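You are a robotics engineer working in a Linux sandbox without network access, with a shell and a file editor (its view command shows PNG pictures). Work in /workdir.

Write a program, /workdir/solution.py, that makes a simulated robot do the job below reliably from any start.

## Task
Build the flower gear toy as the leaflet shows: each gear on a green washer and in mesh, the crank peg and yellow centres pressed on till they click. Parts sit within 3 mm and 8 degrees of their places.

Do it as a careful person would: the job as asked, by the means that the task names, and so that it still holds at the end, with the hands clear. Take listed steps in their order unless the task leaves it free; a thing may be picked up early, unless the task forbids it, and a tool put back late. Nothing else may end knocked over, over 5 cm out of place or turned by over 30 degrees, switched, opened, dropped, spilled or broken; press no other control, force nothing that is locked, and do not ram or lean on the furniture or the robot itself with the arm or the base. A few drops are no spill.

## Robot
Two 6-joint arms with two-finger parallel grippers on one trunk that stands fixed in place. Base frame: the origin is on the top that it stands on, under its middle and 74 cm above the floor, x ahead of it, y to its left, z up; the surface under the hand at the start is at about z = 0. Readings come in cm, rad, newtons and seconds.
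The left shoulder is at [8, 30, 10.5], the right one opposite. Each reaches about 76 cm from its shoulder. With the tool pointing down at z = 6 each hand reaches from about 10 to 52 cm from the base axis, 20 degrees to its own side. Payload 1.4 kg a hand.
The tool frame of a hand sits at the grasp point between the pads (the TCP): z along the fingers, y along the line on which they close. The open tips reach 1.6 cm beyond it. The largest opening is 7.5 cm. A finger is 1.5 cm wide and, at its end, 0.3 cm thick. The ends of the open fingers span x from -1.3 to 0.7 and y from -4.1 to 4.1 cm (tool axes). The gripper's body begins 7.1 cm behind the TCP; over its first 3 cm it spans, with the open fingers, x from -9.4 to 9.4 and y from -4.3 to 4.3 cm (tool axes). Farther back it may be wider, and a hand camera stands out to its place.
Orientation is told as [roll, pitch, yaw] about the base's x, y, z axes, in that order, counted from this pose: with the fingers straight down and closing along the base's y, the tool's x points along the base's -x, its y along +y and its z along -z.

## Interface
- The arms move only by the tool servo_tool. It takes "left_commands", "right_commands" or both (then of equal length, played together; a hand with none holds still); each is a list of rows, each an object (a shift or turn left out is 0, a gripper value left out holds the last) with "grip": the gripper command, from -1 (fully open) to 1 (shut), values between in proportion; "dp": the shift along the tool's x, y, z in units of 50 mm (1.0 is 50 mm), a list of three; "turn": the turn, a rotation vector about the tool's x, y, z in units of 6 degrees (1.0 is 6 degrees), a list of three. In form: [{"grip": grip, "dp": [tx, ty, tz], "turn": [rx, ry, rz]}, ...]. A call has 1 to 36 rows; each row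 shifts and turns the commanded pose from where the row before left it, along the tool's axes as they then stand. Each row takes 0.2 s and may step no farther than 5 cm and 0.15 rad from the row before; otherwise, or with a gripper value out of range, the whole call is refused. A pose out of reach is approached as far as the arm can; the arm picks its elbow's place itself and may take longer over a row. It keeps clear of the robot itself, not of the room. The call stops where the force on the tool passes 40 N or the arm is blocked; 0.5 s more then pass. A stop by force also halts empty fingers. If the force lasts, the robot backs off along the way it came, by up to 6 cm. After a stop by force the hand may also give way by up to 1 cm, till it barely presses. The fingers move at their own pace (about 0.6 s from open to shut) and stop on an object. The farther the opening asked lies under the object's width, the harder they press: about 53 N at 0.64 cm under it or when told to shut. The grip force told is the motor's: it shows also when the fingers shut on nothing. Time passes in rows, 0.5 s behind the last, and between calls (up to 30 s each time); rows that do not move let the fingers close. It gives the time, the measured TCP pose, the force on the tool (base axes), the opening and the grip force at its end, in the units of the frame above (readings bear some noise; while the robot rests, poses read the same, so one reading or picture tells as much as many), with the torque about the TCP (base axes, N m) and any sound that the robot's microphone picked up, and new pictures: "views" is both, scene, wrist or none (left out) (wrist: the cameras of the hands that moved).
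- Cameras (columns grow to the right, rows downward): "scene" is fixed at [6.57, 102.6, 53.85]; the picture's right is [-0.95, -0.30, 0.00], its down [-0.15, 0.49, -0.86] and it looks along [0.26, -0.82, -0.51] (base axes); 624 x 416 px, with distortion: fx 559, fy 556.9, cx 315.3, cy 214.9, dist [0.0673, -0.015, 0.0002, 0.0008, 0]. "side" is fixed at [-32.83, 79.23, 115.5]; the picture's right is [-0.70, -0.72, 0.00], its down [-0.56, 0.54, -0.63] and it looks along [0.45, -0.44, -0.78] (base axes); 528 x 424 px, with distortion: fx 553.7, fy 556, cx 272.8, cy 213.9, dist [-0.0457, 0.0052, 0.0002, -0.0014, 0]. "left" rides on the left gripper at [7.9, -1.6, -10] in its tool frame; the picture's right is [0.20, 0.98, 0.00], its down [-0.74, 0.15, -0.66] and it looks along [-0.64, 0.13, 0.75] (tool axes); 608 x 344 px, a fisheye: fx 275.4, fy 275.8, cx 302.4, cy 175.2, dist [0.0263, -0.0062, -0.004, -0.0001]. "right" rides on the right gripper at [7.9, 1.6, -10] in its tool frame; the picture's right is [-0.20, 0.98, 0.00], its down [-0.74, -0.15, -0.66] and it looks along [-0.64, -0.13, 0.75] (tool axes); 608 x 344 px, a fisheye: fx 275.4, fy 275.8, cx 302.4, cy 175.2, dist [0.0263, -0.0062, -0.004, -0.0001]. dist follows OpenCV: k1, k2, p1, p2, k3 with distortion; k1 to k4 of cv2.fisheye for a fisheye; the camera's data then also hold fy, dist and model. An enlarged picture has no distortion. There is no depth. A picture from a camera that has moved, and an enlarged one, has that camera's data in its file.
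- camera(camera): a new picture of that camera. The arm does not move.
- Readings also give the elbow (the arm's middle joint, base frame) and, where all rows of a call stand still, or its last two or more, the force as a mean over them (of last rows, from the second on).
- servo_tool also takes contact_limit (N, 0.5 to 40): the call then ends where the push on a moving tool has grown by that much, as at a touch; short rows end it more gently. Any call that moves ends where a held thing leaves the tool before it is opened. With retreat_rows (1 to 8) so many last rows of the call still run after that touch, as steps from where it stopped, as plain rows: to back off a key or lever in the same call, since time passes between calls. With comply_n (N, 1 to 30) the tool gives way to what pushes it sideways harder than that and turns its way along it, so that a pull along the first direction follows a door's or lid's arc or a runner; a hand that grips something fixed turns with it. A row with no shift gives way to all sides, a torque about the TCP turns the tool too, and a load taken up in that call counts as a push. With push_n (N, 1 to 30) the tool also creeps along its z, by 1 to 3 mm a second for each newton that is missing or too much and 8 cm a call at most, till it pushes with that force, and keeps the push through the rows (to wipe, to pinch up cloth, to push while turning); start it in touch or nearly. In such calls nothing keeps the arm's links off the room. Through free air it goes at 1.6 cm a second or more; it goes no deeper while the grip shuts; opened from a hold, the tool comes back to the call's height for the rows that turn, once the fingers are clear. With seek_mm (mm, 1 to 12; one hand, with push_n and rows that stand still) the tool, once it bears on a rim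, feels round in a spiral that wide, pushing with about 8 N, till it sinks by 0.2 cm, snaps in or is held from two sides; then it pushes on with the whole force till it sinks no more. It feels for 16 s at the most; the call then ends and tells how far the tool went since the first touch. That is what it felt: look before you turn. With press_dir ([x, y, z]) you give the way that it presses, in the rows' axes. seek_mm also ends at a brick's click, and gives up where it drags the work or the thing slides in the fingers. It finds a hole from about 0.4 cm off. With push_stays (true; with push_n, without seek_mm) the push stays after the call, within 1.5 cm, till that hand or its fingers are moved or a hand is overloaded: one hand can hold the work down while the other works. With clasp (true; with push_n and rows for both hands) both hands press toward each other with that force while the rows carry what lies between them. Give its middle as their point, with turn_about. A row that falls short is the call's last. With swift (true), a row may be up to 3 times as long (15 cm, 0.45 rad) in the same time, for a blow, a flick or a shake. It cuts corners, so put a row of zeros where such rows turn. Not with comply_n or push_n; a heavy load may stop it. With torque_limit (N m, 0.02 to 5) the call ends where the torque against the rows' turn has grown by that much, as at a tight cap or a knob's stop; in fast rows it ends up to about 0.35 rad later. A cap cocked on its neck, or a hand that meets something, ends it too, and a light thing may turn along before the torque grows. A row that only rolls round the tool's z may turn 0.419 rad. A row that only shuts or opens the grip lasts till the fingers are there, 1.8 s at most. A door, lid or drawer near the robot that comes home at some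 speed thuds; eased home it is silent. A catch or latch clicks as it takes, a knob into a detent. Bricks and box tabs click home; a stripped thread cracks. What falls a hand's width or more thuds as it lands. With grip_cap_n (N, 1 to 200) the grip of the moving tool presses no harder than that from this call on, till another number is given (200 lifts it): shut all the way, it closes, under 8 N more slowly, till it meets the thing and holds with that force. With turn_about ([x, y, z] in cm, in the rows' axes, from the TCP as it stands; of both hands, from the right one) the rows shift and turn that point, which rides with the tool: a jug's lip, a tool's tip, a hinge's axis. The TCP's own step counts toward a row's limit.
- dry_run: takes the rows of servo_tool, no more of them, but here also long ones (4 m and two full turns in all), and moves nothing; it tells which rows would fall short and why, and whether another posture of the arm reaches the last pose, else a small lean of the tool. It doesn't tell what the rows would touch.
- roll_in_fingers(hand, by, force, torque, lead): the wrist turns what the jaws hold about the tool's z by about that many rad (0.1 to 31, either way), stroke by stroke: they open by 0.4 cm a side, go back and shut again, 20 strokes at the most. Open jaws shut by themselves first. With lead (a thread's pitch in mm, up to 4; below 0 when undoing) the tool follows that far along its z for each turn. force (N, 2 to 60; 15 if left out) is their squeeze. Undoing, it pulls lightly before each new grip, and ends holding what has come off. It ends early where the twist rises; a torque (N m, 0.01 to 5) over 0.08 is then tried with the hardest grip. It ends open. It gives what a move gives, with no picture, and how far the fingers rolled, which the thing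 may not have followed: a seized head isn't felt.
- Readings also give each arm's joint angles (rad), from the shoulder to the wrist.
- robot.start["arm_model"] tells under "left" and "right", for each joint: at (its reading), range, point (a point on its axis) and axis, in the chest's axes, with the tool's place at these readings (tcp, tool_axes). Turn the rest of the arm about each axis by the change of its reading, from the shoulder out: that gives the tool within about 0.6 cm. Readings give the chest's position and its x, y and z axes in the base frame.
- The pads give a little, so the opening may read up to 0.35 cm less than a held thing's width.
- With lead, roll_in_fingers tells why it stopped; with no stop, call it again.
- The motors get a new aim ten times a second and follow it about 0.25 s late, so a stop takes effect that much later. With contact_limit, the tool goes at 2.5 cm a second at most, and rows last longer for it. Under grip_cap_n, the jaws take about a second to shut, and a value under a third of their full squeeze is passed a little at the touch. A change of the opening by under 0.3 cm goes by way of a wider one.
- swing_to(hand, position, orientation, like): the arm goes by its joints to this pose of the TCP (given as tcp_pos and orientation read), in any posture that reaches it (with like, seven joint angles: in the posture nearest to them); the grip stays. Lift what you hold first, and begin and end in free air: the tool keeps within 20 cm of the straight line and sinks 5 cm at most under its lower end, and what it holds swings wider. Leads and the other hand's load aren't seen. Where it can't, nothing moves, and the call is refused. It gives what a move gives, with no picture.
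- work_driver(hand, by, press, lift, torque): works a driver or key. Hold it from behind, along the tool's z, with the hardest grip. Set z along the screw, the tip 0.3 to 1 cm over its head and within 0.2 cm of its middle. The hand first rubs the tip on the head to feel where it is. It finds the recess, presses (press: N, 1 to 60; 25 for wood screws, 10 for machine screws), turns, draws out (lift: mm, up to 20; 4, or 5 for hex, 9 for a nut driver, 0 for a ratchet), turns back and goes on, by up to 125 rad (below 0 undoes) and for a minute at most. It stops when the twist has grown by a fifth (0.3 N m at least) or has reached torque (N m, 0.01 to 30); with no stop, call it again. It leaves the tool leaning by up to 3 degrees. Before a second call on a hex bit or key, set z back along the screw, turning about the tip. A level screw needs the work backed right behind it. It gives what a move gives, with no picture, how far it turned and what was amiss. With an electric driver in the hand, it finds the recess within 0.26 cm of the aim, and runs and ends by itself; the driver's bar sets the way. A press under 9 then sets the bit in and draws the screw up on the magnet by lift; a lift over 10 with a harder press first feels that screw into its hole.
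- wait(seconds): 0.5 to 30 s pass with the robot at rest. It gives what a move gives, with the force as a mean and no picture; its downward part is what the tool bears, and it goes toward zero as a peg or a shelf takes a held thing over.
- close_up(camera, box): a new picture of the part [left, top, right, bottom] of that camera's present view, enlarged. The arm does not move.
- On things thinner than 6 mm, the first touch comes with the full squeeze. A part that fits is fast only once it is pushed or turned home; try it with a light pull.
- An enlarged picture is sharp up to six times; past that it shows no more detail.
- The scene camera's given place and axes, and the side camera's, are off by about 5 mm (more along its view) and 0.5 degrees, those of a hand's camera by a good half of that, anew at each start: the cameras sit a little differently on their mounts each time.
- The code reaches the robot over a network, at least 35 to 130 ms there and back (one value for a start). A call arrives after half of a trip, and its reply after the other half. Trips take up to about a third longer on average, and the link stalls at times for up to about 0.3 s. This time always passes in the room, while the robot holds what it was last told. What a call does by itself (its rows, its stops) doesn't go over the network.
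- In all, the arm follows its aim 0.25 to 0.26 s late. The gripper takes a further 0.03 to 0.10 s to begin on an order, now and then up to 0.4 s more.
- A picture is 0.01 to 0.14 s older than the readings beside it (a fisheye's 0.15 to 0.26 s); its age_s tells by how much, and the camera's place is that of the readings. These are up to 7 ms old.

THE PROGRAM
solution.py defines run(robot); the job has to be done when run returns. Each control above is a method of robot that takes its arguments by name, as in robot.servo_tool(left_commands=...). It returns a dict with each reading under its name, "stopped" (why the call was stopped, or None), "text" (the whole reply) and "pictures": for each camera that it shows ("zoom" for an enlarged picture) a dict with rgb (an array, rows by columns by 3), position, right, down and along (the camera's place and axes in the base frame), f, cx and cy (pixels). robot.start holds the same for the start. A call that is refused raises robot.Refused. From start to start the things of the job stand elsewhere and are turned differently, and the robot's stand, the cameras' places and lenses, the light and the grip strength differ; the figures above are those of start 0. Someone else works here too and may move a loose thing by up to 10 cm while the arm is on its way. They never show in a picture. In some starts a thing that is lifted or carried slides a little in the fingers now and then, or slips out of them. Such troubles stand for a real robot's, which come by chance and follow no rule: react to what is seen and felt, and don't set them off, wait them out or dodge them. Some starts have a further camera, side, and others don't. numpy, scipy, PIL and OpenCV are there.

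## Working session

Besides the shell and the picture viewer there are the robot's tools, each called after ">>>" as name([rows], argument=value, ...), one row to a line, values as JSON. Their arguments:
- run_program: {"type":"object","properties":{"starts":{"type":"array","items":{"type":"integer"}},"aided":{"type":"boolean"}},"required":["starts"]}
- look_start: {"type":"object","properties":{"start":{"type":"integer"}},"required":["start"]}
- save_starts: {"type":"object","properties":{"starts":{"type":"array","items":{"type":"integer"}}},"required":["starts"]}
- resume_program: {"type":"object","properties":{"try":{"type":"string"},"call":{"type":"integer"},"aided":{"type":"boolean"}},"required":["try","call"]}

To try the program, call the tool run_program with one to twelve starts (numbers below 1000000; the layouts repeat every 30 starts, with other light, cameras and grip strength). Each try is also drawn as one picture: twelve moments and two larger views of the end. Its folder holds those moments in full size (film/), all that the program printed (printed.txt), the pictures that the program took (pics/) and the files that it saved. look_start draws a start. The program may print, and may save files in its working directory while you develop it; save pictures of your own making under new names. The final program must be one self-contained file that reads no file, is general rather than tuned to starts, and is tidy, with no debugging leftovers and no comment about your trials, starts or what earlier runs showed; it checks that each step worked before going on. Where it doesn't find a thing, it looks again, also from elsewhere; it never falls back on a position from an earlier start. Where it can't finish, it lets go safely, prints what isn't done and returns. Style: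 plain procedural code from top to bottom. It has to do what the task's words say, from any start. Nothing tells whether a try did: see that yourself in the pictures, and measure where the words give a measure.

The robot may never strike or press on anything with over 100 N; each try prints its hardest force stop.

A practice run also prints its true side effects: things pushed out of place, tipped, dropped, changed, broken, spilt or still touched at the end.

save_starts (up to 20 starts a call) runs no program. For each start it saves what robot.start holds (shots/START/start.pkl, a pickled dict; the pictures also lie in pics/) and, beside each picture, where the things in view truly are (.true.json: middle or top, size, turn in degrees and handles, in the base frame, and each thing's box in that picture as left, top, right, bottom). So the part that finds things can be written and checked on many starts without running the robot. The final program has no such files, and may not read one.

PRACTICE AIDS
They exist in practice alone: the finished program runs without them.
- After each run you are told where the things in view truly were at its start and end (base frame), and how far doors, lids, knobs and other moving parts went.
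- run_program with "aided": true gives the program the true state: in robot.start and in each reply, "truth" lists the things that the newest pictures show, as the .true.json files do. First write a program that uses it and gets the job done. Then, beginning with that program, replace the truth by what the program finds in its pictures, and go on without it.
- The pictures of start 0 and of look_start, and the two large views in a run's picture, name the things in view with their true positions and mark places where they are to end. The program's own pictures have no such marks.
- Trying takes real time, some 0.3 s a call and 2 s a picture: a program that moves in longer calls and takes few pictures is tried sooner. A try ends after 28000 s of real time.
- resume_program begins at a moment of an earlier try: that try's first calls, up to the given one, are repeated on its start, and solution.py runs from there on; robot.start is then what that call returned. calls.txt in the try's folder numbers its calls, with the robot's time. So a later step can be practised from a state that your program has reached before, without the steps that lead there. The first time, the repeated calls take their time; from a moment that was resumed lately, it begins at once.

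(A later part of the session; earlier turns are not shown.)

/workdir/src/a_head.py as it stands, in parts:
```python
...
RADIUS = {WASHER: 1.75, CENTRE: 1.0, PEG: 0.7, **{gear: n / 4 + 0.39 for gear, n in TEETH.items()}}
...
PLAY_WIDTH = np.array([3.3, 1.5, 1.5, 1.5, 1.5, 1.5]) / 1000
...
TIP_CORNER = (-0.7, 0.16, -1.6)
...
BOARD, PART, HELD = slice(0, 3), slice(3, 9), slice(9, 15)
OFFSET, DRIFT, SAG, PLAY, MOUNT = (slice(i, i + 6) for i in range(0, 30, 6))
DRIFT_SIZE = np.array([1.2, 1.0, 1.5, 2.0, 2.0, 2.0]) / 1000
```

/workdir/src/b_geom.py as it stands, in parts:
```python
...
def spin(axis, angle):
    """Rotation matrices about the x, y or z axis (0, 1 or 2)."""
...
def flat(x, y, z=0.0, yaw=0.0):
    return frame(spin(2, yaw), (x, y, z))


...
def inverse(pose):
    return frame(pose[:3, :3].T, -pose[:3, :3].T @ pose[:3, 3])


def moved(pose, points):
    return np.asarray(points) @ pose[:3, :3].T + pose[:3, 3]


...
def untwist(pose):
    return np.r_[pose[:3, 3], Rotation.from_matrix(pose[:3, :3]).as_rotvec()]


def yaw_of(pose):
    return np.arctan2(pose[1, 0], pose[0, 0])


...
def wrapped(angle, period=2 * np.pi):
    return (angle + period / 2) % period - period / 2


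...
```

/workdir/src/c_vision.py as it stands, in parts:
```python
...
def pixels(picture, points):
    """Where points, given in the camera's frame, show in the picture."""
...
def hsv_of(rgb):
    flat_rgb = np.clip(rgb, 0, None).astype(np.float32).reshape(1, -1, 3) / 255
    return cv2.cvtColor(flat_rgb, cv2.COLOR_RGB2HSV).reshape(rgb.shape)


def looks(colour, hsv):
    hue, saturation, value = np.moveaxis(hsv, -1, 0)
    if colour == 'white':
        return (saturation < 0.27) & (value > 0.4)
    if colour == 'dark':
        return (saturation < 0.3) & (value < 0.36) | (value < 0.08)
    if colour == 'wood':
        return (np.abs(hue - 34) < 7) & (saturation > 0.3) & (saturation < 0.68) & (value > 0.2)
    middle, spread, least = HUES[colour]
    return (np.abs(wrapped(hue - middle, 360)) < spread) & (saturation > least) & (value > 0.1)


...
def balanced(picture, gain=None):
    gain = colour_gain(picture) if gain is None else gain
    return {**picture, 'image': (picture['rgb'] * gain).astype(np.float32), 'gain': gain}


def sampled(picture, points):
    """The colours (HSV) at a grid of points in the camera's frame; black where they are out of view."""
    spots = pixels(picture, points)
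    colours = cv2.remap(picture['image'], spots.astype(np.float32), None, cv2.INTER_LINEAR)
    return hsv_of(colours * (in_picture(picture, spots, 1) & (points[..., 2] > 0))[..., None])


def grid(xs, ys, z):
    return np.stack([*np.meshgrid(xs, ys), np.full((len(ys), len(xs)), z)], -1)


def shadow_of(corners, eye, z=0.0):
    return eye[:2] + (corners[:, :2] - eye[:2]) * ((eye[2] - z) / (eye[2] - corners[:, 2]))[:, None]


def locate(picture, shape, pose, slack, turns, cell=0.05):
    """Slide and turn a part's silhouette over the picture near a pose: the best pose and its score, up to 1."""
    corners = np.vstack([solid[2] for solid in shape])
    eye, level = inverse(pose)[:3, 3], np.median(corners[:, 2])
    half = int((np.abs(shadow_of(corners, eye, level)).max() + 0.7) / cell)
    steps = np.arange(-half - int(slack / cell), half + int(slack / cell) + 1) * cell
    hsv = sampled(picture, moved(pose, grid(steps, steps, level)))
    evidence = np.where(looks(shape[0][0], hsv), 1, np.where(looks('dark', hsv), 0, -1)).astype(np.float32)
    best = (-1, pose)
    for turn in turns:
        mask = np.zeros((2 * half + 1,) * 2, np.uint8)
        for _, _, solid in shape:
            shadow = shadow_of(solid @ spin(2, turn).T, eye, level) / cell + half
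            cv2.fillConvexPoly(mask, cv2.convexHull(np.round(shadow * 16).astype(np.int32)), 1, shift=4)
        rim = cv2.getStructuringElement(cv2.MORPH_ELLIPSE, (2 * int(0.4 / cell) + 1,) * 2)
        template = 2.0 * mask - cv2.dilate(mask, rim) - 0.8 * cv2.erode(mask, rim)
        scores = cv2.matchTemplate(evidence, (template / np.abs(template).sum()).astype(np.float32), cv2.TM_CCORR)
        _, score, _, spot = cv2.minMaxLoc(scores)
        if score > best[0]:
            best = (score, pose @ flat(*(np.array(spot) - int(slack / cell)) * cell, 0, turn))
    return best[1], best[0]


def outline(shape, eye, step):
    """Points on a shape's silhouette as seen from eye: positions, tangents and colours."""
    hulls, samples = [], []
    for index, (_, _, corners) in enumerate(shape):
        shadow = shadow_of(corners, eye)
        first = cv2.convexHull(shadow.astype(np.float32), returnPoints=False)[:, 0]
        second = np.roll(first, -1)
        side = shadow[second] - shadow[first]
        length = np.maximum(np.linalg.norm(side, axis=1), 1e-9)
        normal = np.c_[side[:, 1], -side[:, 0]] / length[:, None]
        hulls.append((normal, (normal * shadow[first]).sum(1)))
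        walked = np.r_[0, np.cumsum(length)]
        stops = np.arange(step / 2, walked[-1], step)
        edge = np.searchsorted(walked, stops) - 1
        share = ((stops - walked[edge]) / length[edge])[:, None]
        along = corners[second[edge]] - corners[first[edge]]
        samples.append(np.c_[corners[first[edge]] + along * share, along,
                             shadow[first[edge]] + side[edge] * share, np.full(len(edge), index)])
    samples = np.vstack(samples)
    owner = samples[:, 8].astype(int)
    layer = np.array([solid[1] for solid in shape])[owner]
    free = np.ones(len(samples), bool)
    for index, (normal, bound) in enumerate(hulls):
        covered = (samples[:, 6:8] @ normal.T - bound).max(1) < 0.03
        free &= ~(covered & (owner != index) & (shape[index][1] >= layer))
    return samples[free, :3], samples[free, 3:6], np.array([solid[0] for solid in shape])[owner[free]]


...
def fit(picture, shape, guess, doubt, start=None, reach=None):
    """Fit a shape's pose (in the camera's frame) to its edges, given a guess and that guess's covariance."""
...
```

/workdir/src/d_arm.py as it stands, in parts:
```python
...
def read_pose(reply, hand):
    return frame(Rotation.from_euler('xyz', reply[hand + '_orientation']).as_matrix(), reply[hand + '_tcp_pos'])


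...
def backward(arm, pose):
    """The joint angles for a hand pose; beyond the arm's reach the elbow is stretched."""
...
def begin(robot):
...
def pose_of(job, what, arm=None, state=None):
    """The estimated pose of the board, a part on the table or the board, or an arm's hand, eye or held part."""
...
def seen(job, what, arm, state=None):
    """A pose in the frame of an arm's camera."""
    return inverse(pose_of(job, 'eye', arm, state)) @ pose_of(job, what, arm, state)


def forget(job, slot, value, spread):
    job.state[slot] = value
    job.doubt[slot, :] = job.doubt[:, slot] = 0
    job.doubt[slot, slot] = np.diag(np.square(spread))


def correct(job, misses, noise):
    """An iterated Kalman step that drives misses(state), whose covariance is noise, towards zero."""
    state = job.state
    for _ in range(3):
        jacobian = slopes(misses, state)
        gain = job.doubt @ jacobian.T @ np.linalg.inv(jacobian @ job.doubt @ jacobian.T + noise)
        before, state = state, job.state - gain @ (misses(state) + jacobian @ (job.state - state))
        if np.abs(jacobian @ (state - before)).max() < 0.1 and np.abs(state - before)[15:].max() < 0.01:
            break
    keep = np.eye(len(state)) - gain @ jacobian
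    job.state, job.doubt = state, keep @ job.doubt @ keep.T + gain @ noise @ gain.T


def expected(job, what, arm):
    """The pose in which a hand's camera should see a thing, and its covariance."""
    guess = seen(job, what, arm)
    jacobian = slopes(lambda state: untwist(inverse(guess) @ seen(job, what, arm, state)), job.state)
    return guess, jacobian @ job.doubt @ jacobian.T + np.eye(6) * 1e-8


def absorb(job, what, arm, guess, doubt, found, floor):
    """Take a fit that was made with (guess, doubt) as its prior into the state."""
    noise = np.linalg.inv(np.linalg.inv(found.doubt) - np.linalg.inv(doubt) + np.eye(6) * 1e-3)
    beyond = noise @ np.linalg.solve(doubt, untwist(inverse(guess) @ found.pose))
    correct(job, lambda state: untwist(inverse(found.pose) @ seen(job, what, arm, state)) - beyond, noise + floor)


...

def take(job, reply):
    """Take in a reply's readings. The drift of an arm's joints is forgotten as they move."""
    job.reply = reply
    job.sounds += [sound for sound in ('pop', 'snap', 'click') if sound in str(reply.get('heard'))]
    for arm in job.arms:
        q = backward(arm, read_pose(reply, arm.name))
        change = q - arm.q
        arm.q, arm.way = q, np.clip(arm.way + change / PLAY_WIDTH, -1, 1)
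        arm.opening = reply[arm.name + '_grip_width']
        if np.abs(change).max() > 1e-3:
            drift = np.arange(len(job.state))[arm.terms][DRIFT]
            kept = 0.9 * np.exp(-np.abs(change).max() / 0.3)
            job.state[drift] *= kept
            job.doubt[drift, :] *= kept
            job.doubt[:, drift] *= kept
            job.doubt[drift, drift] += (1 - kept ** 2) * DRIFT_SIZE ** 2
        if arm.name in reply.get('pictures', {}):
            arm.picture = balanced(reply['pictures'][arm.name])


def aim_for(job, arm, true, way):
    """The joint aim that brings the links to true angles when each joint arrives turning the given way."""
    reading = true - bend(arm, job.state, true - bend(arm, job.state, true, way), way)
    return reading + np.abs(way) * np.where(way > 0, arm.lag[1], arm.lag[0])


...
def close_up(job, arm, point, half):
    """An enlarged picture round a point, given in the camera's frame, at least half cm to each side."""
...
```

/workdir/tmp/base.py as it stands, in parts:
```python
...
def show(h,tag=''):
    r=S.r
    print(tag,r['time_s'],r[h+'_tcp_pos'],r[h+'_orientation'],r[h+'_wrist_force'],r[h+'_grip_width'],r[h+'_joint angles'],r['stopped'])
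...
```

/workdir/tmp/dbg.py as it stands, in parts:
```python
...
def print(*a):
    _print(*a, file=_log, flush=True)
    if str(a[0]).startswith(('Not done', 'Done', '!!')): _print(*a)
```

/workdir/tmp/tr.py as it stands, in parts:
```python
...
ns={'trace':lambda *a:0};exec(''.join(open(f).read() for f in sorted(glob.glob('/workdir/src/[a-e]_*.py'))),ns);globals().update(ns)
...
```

View /workdir/tmp/a.png

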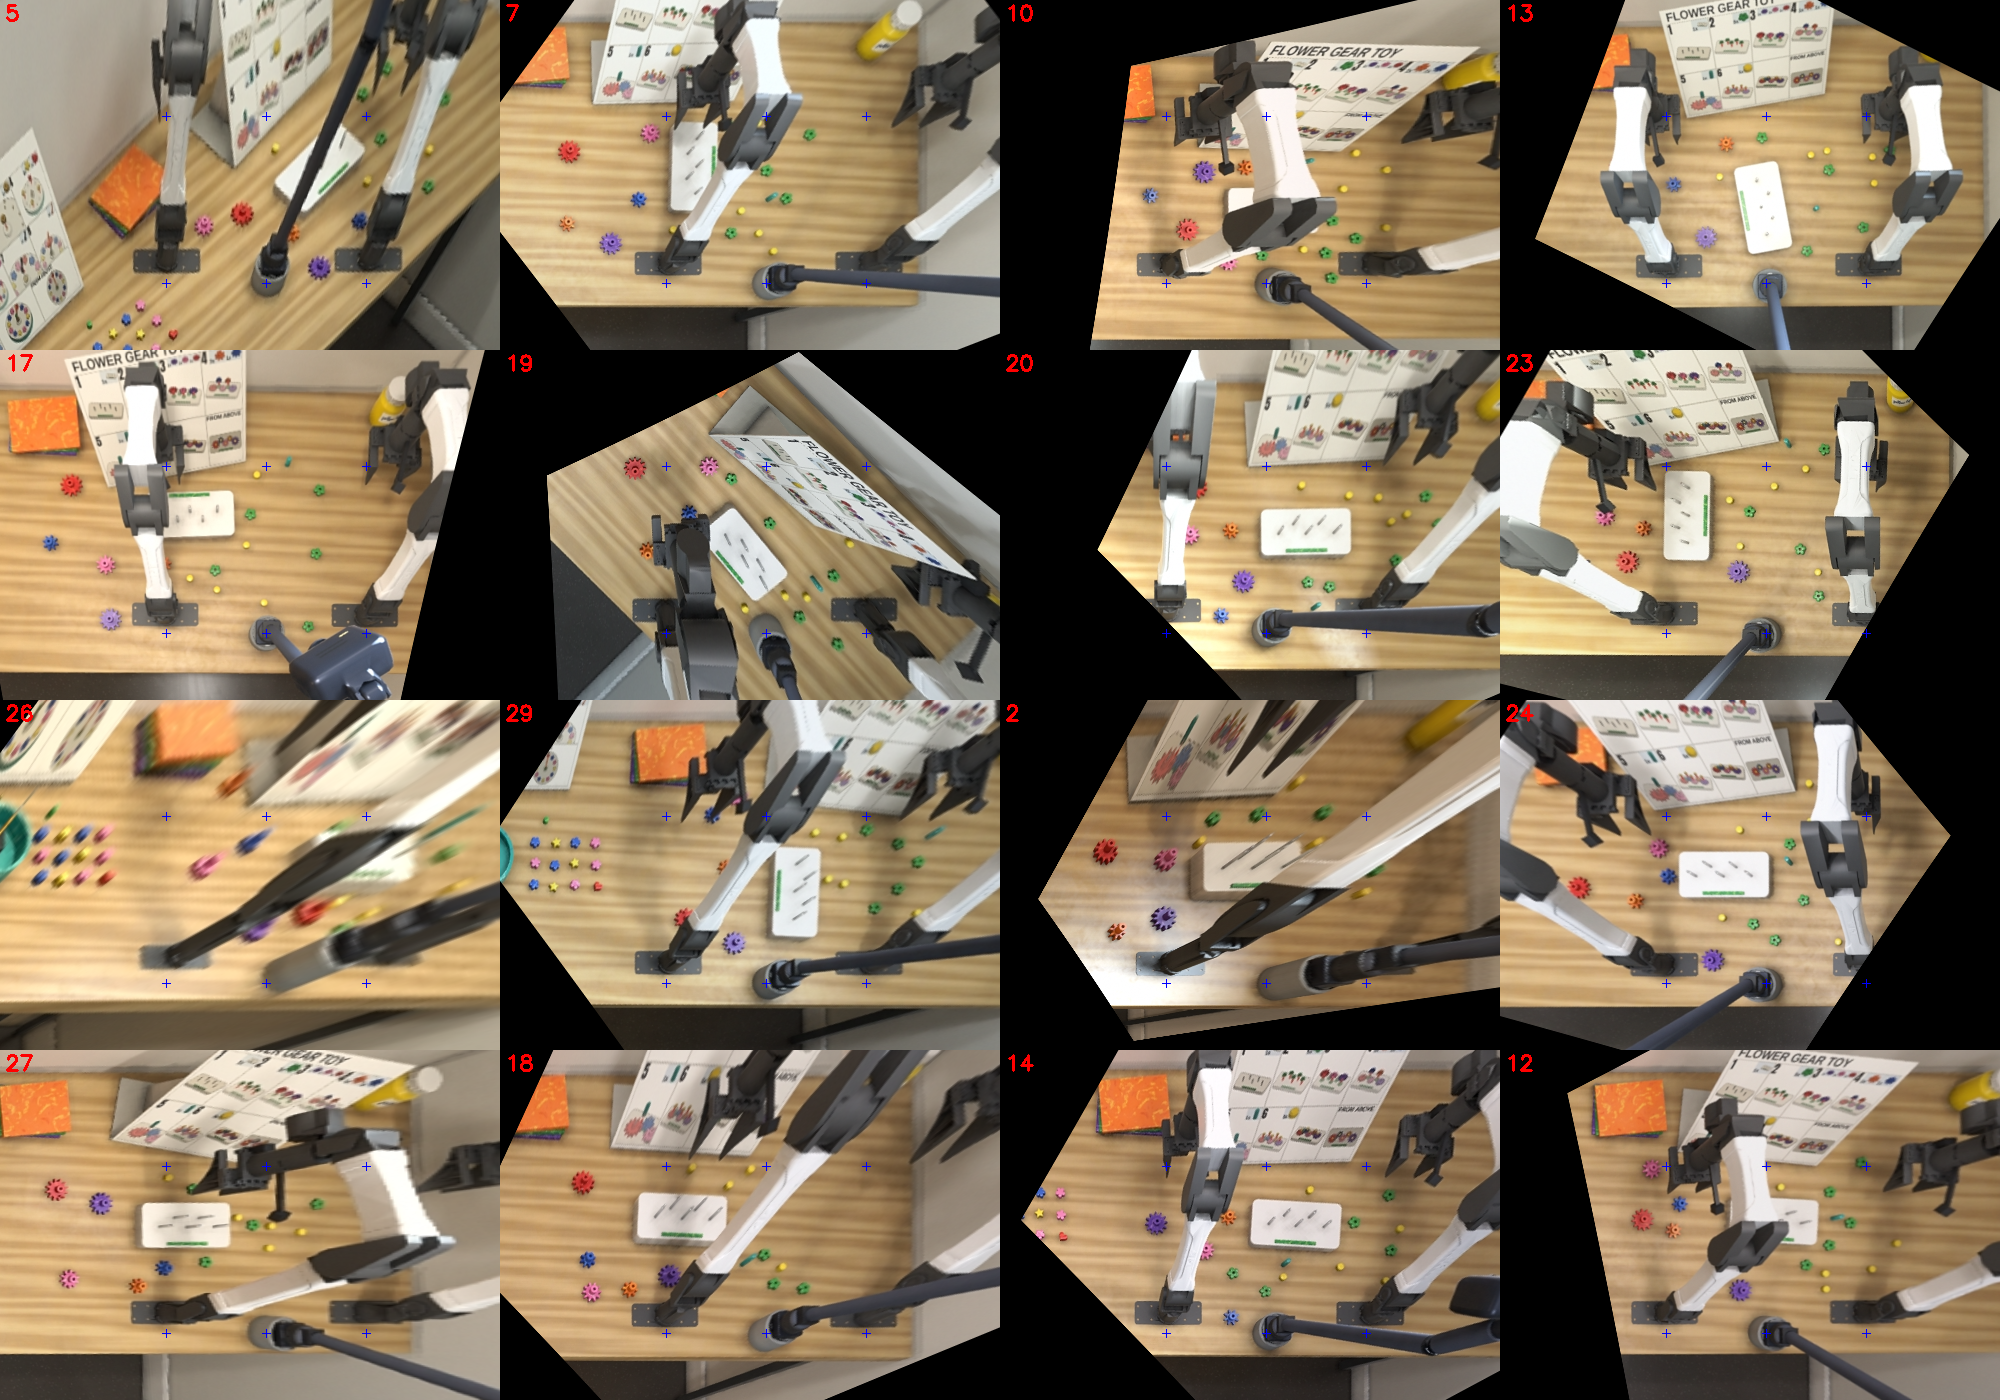

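```bash
cd /workdir; python3 - <<'E'
import re
s=open('src/c_vision.py').read()
a=s.index('def locate(');b=s.index('def outline(')
s=s[:a]+'''def best_match(layers, templates):
    """The highest mean correlation of evidence layers with templates, and its cell counted from the middle."""
    scores = 0
    for layer, template in zip(layers, templates):
        within, beside = np.maximum(template, 0), np.maximum(-template, 0)
        weights = (within / within.sum() - beside / beside.sum()) / 2 / len(layers)
        scores = scores + cv2.matchTemplate(layer.astype(np.float32), weights.astype(np.float32), cv2.TM_CCORR)
    shifts = np.moveaxis(np.indices(scores.shape)[::-1], 0, -1) - np.array(scores.shape[::-1]) // 2
    best = np.argmax(scores - 0.02 * np.linalg.norm(shifts, axis=-1) / len(scores))
    return scores.flat[best], shifts.reshape(-1, 2)[best]


def locate(picture, shape, pose, slack, turns, cell=0.06):
    """Slide and turn a thing's silhouette over the picture near a pose: the best pose and its score, up to 1."""
    corners = np.vstack([solid[2] for solid in shape])
    eye, level = inverse(pose)[:3, 3], np.median(corners[:, 2])
    half = int(np.linalg.norm(shadow_of(corners, eye, level), axis=1).max() / cell) + 8
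    steps = np.arange(-half - int(slack / cell), half + int(slack / cell) + 1) * cell
    hsv = sampled(picture, moved(pose, grid(steps, steps, level)))
    colours = sorted({solid[0] for solid in shape})
    layers = [np.where(looks(colour, hsv), 1, np.where(looks('dark', hsv), 0, -1)) for colour in colours]
    rim = cv2.getStructuringElement(cv2.MORPH_ELLIPSE, (13, 13))
    best = (-1, pose)
    for turn in turns:
        masks = np.zeros((len(colours), 2 * half + 1, 2 * half + 1), np.uint8)
        for colour, _, solid in shape:
            shadow = shadow_of(solid @ spin(2, turn).T, eye, level) / cell + half
            hull = cv2.convexHull(np.round(shadow * 16).astype(np.int32))
            cv2.fillConvexPoly(masks[colours.index(colour)], hull, 1, shift=4)
        score, shift = best_match(layers, [2.0 * m - cv2.dilate(m, rim) - 0.8 * cv2.erode(m, rim) for m in masks])
        if score > best[0]:
            best = (score, pose @ flat(*shift * cell, 0, turn))
    return best[1], best[0]


'''+s[b:]
open('src/c_vision.py','w').write(s)
s=open('src/d_arm.py').read()
a=s.index('def take(');b=s.index('def aim_for(')
s=s[:a]+'''def take(job, reply):
    """Take in a reply's readings."""
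    job.reply = reply
    job.sounds += [sound for sound in ('pop', 'snap', 'click') if sound in str(reply.get('heard'))]
    for arm in job.arms:
        q = backward(arm, read_pose(reply, arm.name))
        change = q - arm.q
        arm.q, arm.way = q, np.clip(arm.way + change / PLAY_WIDTH, -1, 1)
        arm.opening = reply[arm.name + '_grip_width']
        if np.abs(change).max() > 1e-3:
            let_drift(job, arm, 0.9 * np.exp(-np.abs(change).max() / 0.3))
        if arm.name in reply.get('pictures', {}):
            arm.picture = balanced(reply['pictures'][arm.name])


'''+s[b:]
s=s.replace('''def correct(job, misses, noise):''','''def let_drift(job, arm, kept):
    """Keep only a share of what is known of the drift of an arm's joints."""
    drift = np.arange(len(job.state))[arm.terms][DRIFT]
    job.state[drift] *= kept
    job.doubt[drift, :] *= kept
    job.doubt[:, drift] *= kept
    job.doubt[drift, drift] += (1 - kept ** 2) * DRIFT_SIZE ** 2


def correct(job, misses, noise):''')
open('src/d_arm.py','w').write(s)
E
cat > src/e_sight.py <<'E'
# ---------------------------------------------------------------- measuring with the hand cameras

def sight(job, arm, picture, kind, what, start=None):
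    """Fit a thing to its edges and, if enough of them are found, learn from it."""
    guess, doubt = expected(job, what, arm)
    found = fit(picture, job.shapes[kind], guess, 2 * doubt, start)
    trace('sight', kind, picture, found, guess)
    if found.length < (18 if kind == 'board' else 1.5 * RADIUS[kind]):
        return False
    floor = np.diag([0.01] * 3 + [0.0005] * 3) ** 2
    if kind != 'board':
        ray = inverse(guess)[:3, 3] / np.linalg.norm(guess[:3, 3])
        floor = np.diag([0.015] * 3 + [0.03 / RADIUS[kind]] * 2 + [0.005]) ** 2
        floor[:3, :3] += np.outer(ray, ray) * (0.5 / RADIUS[kind]) ** 2
    absorb(job, what, arm, guess, 2 * doubt, found, floor)
    return True


def see_board(job, arm):
    """Measure the board, which may have been shifted since it was last seen."""
    guess = seen(job, 'board', arm)
    pose, score = locate(arm.picture, job.shapes['board'], guess, 12, np.radians([0, -4, 4, -8, 8, -14, 14]), 0.25)
    there = locate(arm.picture, job.shapes['board'], guess, 0, [0], 0.25)[1]
    trace('board', round(score, 2), round(there, 2), untwist(inverse(guess) @ pose)[[0, 1, 5]])
    job.doubt[BOARD, BOARD] += np.diag([0.02, 0.02, 0.001]) ** 2
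    if score < max(there + 0.12, 0.3):
        return sight(job, arm, arm.picture, 'board', 'board')
    if np.trace(expected(job, 'board', arm)[1][:3, :3]) < 0.3:
        shifted = pose_of(job, 'eye', arm) @ pose
        forget(job, BOARD, [*shifted[:2, 3], yaw_of(shifted)], [0.6, 0.6, 0.06])
    return sight(job, arm, arm.picture, 'board', 'board', pose)


def see_fingertips(job, arm):
    """Learn how the camera sits on the hand from where the two fingertips show."""
    corners = np.array([[TIP_CORNER[0], side * (arm.opening / 2 + TIP_CORNER[1]), TIP_CORNER[2]] for side in (1, -1)])
    picture = close_up(job, arm, moved(seen(job, 'hand', arm), corners.mean(0)), arm.opening / 2 + 1.5)

    def tips(state):
        return pixels(picture, moved(seen(job, 'hand', arm, state), corners))

    dark = looks('dark', hsv_of(cv2.GaussianBlur(picture['image'], (0, 0), 0.8))).astype(np.uint8)
    dark = cv2.morphologyEx(dark, cv2.MORPH_OPEN, np.ones((3, 3)))
    span = int(picture['f'] / 14)
    spots = []
    for x, y in tips(job.state).astype(int):
        left, top = max(x - span, 0), max(y - span, 0)
        window = dark[top:y + 2 * span, left:x + span]
        labels = cv2.connectedComponents(window)[1]
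        if not labels[-1].any():
            return False
        rows, columns = np.nonzero(labels == np.bincount(labels[-1][labels[-1] > 0]).argmax())
        if rows.min() == 0 or (rows < rows.min() + span / 4).sum() > span ** 2 / 10:
            return False
        spots.append([left + columns[rows < rows.min() + span / 11].mean(), top + rows.min()])
    trace('tips', picture, np.array(spots), tips(job.state))
    correct(job, lambda state: (tips(state) - spots).ravel(), np.eye(4) * (span * 0.025) ** 2)
    return True


def find_board(job, views):
    """Search whole pictures for the board, then calibrate the arms on every picture that shows it."""
    finds = [locate(view.picture, job.shapes['board'], inverse(pose_of(job, 'eye', view)) @ flat(30, 0), 40,
                    np.radians(np.arange(0, 360, 5)), 0.4) for view in views]
    order = np.argsort([-score for _, score in finds])
    trace('finds', np.round([score for _, score in finds], 2))
    pose, score = finds[order[0]]
    if score < 0.45:
        return False
    pose = pose_of(job, 'eye', views[order[0]]) @ pose
    forget(job, BOARD, [*pose[:2, 3], yaw_of(pose)], [5, 5, 0.2])
    sightings = 0
    for index in order:
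        if finds[index][1] > 0.3:
            let_drift(job, views[index], 0)
            sightings += see_board(job, views[index])
    return sightings > 0


E
cat > tmp/sv2.py <<'E'
import sys,time;sys.path.insert(0,'/workdir/tmp')
import tr;from tr import *
np.set_printoptions(precision=2,suppress=True,linewidth=200)
V='-v' in sys.argv
def trace(tag,*a):
    if not V: return
    if tag=='sight':
        kind,pic,f,g=a;d=untwist(inverse(g)@f.pose);print('   sight',kind,'len %.1f share %.2f'%(f.length,f.share),d[:3],np.degrees(d[3:]))
    elif tag=='tips': print('   tips',(a[1]-a[2]).ravel())
    else: print('  ',tag,*a)
tr.ns['trace']=trace
def load(n):
    st,out,fx=pickle.load(open(f'/workdir/runs/020_start{n}/survey.pkl','rb'))
    rb=SimpleNamespace(start=st);job=begin(rb);views=[SimpleNamespace(**vars(a)) for a in job.arms]
    for o in out:
        a=job.arms[o['name']=='right'];a.q,a.way,a.opening,a.picture=o['q'],o['way'],o['opening'],balanced(o['picture'])
        views.append(SimpleNamespace(**vars(a)))
        if 'zoom' in o:
            rb.close_up=lambda **k:{'pictures':{'zoom':o['zoom']}};ok=see_fingertips(job,a)
            if not ok: print('no tips')
    T={}
    for o in out:
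        for t in o['truth']: T[t['name'],tuple(t['centre'])]=t
    for t in st['truth']: T[t['name'],tuple(t['centre'])]=t
    return job,views,list(T.values())
ALL=(0,5,7,10,13,17,19,20,24,26,27,29)
if __name__=='__main__':
  for n in [int(a) for a in sys.argv[1:] if a!='-v'] or ALL:
    job,views,T=load(n);t0=time.time();ok=find_board(job,views);b=[t for t in T if t['name']=='gear board'][0]
    print(n,ok,job.state[:2]-b['centre'][:2],np.degrees(wrapped(job.state[2]-np.radians(b['yaw']))).round(1),[np.degrees(np.sqrt(np.diag(job.doubt))[a.terms][:6]).round(1) for a in job.arms],'%.1fs'%(time.time()-t0))
E
python3 tmp/sv2.py; python3 tmp/sv2.py 7 -v
```

```text
0 True [ 0.39 -0.34] 0.1 [array([0.7, 0.5, 0.6, 0.2, 0.2, 0.4]), array([0.6, 1.5, 1.4, 0.7, 0.4, 0.8])] 6.1s
no tips
no tips
5 True [ 0.32 -0.12] -0.1 [array([1.3, 2. , 2. , 1.9, 0.5, 1.2]), array([1.1, 0.7, 0.7, 0.4, 0.3, 0.5])] 6.6s
7 True [-0.98 -0.39] 0.2 [array([1. , 0.5, 0.5, 0.2, 0.1, 0.3]), array([0.9, 2. , 1.9, 1.1, 0.4, 1. ])] 8.0s
10 True [ 0.43 -0.57] -1.1 [array([0.6, 1.6, 1.7, 0.4, 0.4, 1.5]), array([1. , 0.7, 0.7, 0.3, 0.3, 0.7])] 7.0s
13 True [0.27 0.02] 0.7 [array([0.4, 0.7, 0.7, 0.3, 0.3, 0.6]), array([0.4, 0.7, 0.8, 0.4, 0.3, 0.6])] 7.6s
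no tips
17 True [-1.59 -0.61] 0.5 [array([0.6, 0.6, 0.6, 0.2, 0.2, 0.5]), array([0.9, 1.5, 1.4, 0.7, 0.5, 1.2])] 8.5s
19 True [ 0.96 -0.17] 0.1 [array([1. , 0.7, 0.7, 0.3, 0.3, 0.6]), array([0.6, 1.6, 1.8, 0.5, 0.4, 1.4])] 7.3s
no tips
20 True [ 0.82 -0.69] -1.8 [array([0.4, 0.8, 0.7, 0.4, 0.3, 0.5]), array([0.4, 0.7, 0.7, 0.3, 0.3, 0.6])] 8.2s
24 True [-0.48 -0.11] -0.7 [array([1. , 0.7, 0.7, 0.3, 0.3, 0.6]), array([0.6, 2. , 1.8, 0.5, 0.3, 0.8])] 7.3s
26 True [-0.32  0.64] 2.0 [array([0.6, 2. , 1.8, 0.5, 0.3, 0.9]), array([1. , 0.7, 0.7, 0.3, 0.3, 0.6])] 7.9s
27 True [0.66 0.42] 0.3 [array([2.6, 1.2, 1.1, 0.3, 0.3, 0.9]), array([2.9, 2.9, 2.9, 2.9, 2.9, 2.9])] 6.8s
no tips
29 True [-0.11  0.12] 0.1 [array([0.4, 0.8, 0.7, 0.4, 0.3, 0.6]), array([0.4, 0.7, 0.7, 0.4, 0.3, 0.6])] 7.8s
   tips [  2.45  -4.78   1.54 -14.73]
   tips [ 4.11 -5.22  2.23 -1.92]
   tips [25.65 45.73  2.9  18.76]
   tips [-17.85 -33.48  -8.91 -20.46]
   finds [0.3  0.22 0.65 0.55 0.58 0.37 0.19 0.2 ]
   board 0.74 0.73 [-0.25  0.    0.07]
   sight board len 92.0 share 0.83 [-0.55  0.11  0.13] [ 0.18 -1.96  2.68]
   board 0.68 0.65 [ 0.25 -0.    0.  ]
   sight board len 83.6 share 0.75 [ 0.38 -0.12  0.14] [ 0.07 -0.41  0.09]
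   board 0.53 0.5 [ 0.   -0.25  0.  ]
   sight board len 74.7 share 0.67 [-0.03 -0.25  0.01] [-0.13 -0.22 -0.01]
   board 0.38 0.0 [-2.   -4.25  0.07]
   sight board len 70.8 share 0.63 [-0.23 -1.38 -1.87] [-2.57 -2.06  0.48]
   board 0.36 0.35 [-0.25  0.    0.  ]
   sight board len 49.4 share 0.44 [-0.15  0.1  -0.23] [0.14 0.21 0.03]
7 True [-0.98 -0.39] 0.2 [array([1. , 0.5, 0.5, 0.2, 0.1, 0.3]), array([0.9, 2. , 1.9, 1.1, 0.4, 1. ])] 8.4s
```

```bash
cd /workdir; cat > tmp/t.py <<'E'
from sv2 import *
ims=[]
for n in (5,7,17,20,29):
    st,out,fx=pickle.load(open(f'/workdir/runs/020_start{n}/survey.pkl','rb'))
    r=[]
    for o in out:
        if 'zoom' in o:
            z=balanced(o['zoom'],o['zoom']['gain']);d=looks('dark',hsv_of(cv2.GaussianBlur(z['image'],(0,0),.8)))
            im=z['rgb'][:,:,::-1].copy();c=cv2.Canny(d.astype(np.uint8)*255,50,100)>0;im[c]=(0,0,255)
            r.append(cv2.resize(im,(400,400),interpolation=cv2.INTER_AREA))
    ims.append(np.hstack(r))
cv2.imwrite('/workdir/tmp/a.png',np.vstack(ims))
E
cd tmp; python3 t.py; python3 sv2.py 27 -v
```

```text
   tips [-5.57 13.46  1.42 11.9 ]
   tips [-11.55   1.37  -5.39  -2.84]
   tips [-8.73 21.15 -4.21 14.31]
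   tips [ 0.99 -7.49 -2.91 -4.8 ]
   finds [0.25 0.26 0.7  0.61 0.29 0.28 0.2  0.21]
   board 0.75 0.71 [ 0.   -0.25 -0.07]
   sight board len 105.9 share 0.95 [-0.27 -0.06  0.05] [ 0.36 -1.69 -3.8 ]
   board 0.62 0.61 [0.25 0.   0.  ]
   sight board len 76.2 share 0.68 [ 0.2   0.15 -0.04] [-0.03  0.25 -0.12]
27 True [0.66 0.42] 0.3 [array([2.6, 1.2, 1.1, 0.3, 0.3, 0.9]), array([2.9, 2.9, 2.9, 2.9, 2.9, 2.9])] 6.9s
```

View /workdir/tmp/a.png

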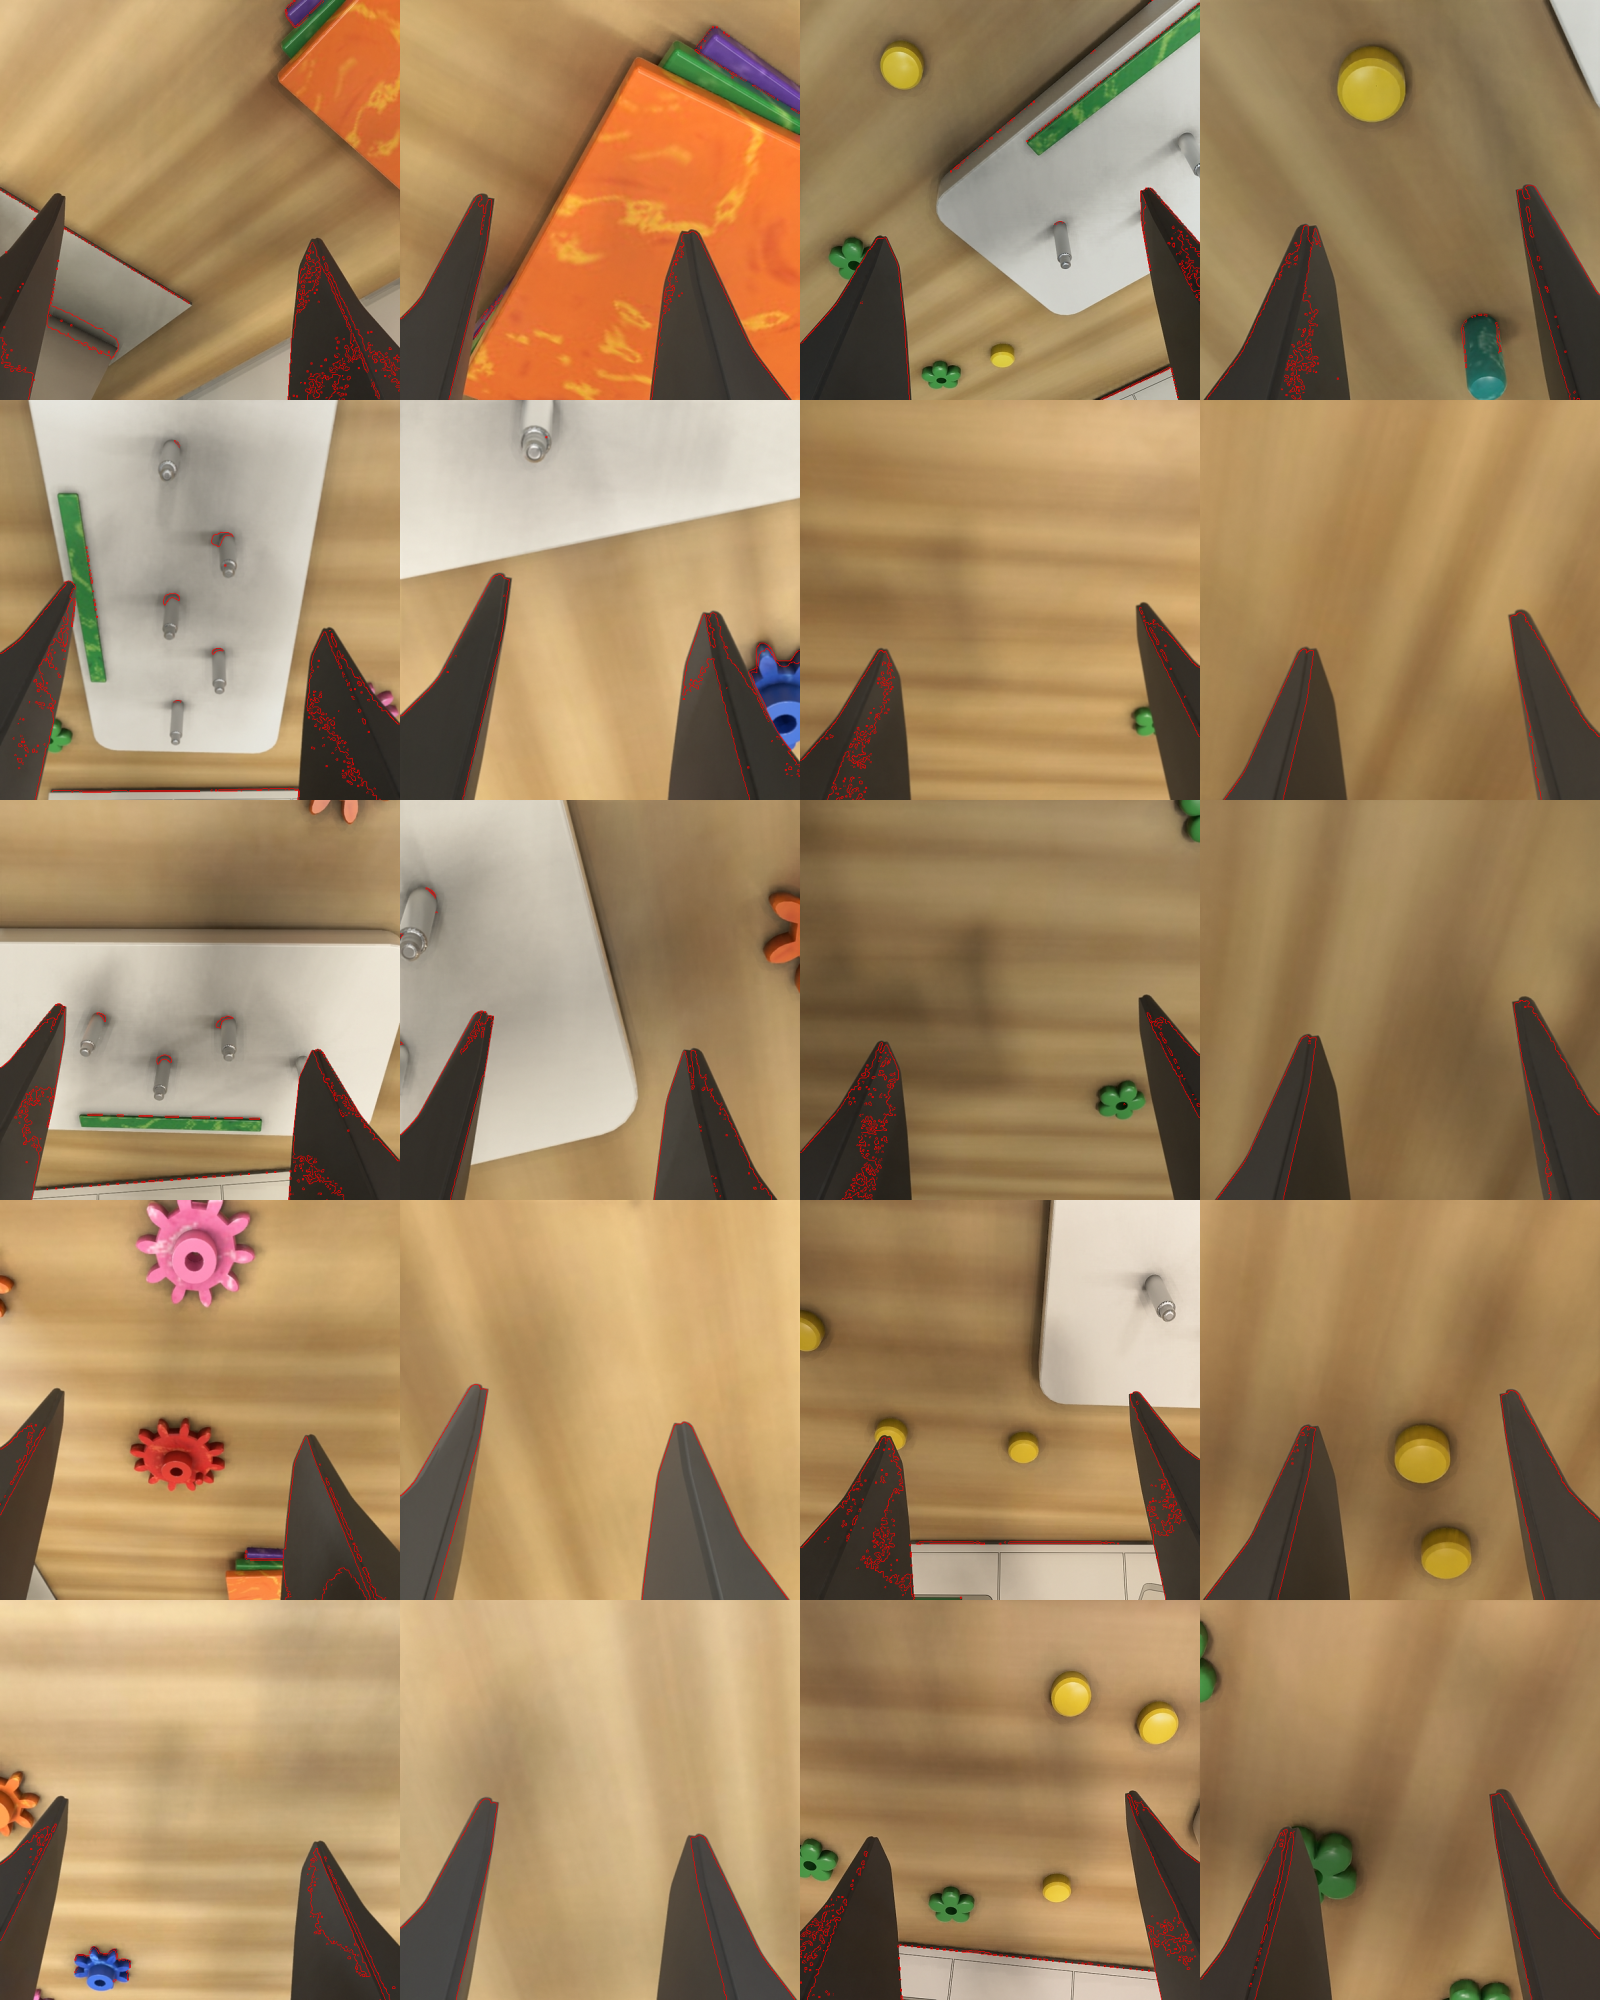

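```bash
cd /workdir; python3 - <<'E'
s=open('src/c_vision.py').read()
s=s.replace("return (saturation < 0.3) & (value < 0.36) | (value < 0.08)","return (saturation < 0.52) & (saturation * value < 0.14) & (value < 0.4) | (value < 0.08)")
open('src/c_vision.py','w').write(s)
E
cd tmp; python3 t.py; cat > t2.py <<'E'
from sv2 import *
def trace(tag,*a):
    if tag=='tips': print('   ',((a[1]-a[2]).ravel()/a[0]['f']*150).round(1),end='')
tr.ns['trace']=trace
for n in ALL:
    print(n,end='');job,v,T=load(n);print()
E
python3 t2.py
```

```text
0no tips
    [3.5 0.6 2.6 0.6]    [2.4 0.9 0.9 1.1]    [-0.1 -0.1  0.2 -0. ]
5    [-2.   0.5 -2.7  0.6]    [ 0.1 -0.1  0.2 -0.2]    [ 4.2 -1.4  0.3 -0.4]    [ 0.2 -0.2 -0.1 -0.1]
7    [ 1.5 -2.2  0.2 -3. ]    [ 0.  -0.   0.1  0. ]    [2.7 3.2 0.6 3.2]    [ 0.  -0.1 -0.1 -0. ]
10    [-1.6 -1.4 -1.6 -1.3]    [ 7.3 -3.  -0.1 -0.1]    [0.1 2.7 2.2 2.2]    [ 0.  -0.2 -0.1 -0.1]
13    [0.6 2.  0.2 1.7]    [ 0.1 -0.2  0.1 -0.2]    [ 2.1 -0.8 -0.3 -0.2]    [ 0.  -0.1  0.  -0.1]
17    [-1.9  3.3 -3.1  3.2]    [ 0.2  0.1 -0.  -0.1]    [4.  1.1 0.8 1.5]    [-0.1  0.   0.  -0.1]
19    [-3.3  0.4 -3.2  0.4]    [ 0.2 -0.1 -0.1 -0.2]    [-2.3  2.3 -1.7  2.5]    [ 0.2  0.  -0.  -0. ]
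20    [-3.7 -0.7 -3.1 -0.9]    [ 0.2 -0.2  0.  -0.4]    [-0.2  0.1  1.7 -0.2]    [-0.1 -0.1  0.1 -0.2]
24    [ 2.7  2.4 -1.3  1.2]    [ 0.3 -0.1  0.2 -0. ]    [-0.8 -0.8 -2.3 -0.1]    [-0.2  0.3 -0.1  0. ]
26    [-0.5 -1.1 -0.  -0.8]    [ 0.1 -0.1  0.1 -0.1]    [-3.6  2.2 -1.1  1.7]    [-0.2 -0.1  0.1 -0.1]
27    [-1.   2.6 -0.8  2. ]    [0.2 0.1 0.1 0. ]    [-1.8  3.1 -0.7  2.5]    [ 0.2 -0.1 -0.3 -0.1]
29    [-0.5  1.2 -1.9  1.3]    [ 0.2 -0.2  0.1 -0.2]    [-0.8 -0.  -2.3  0.2]    [ 0.  -0.2 -0.  -0.2]
```

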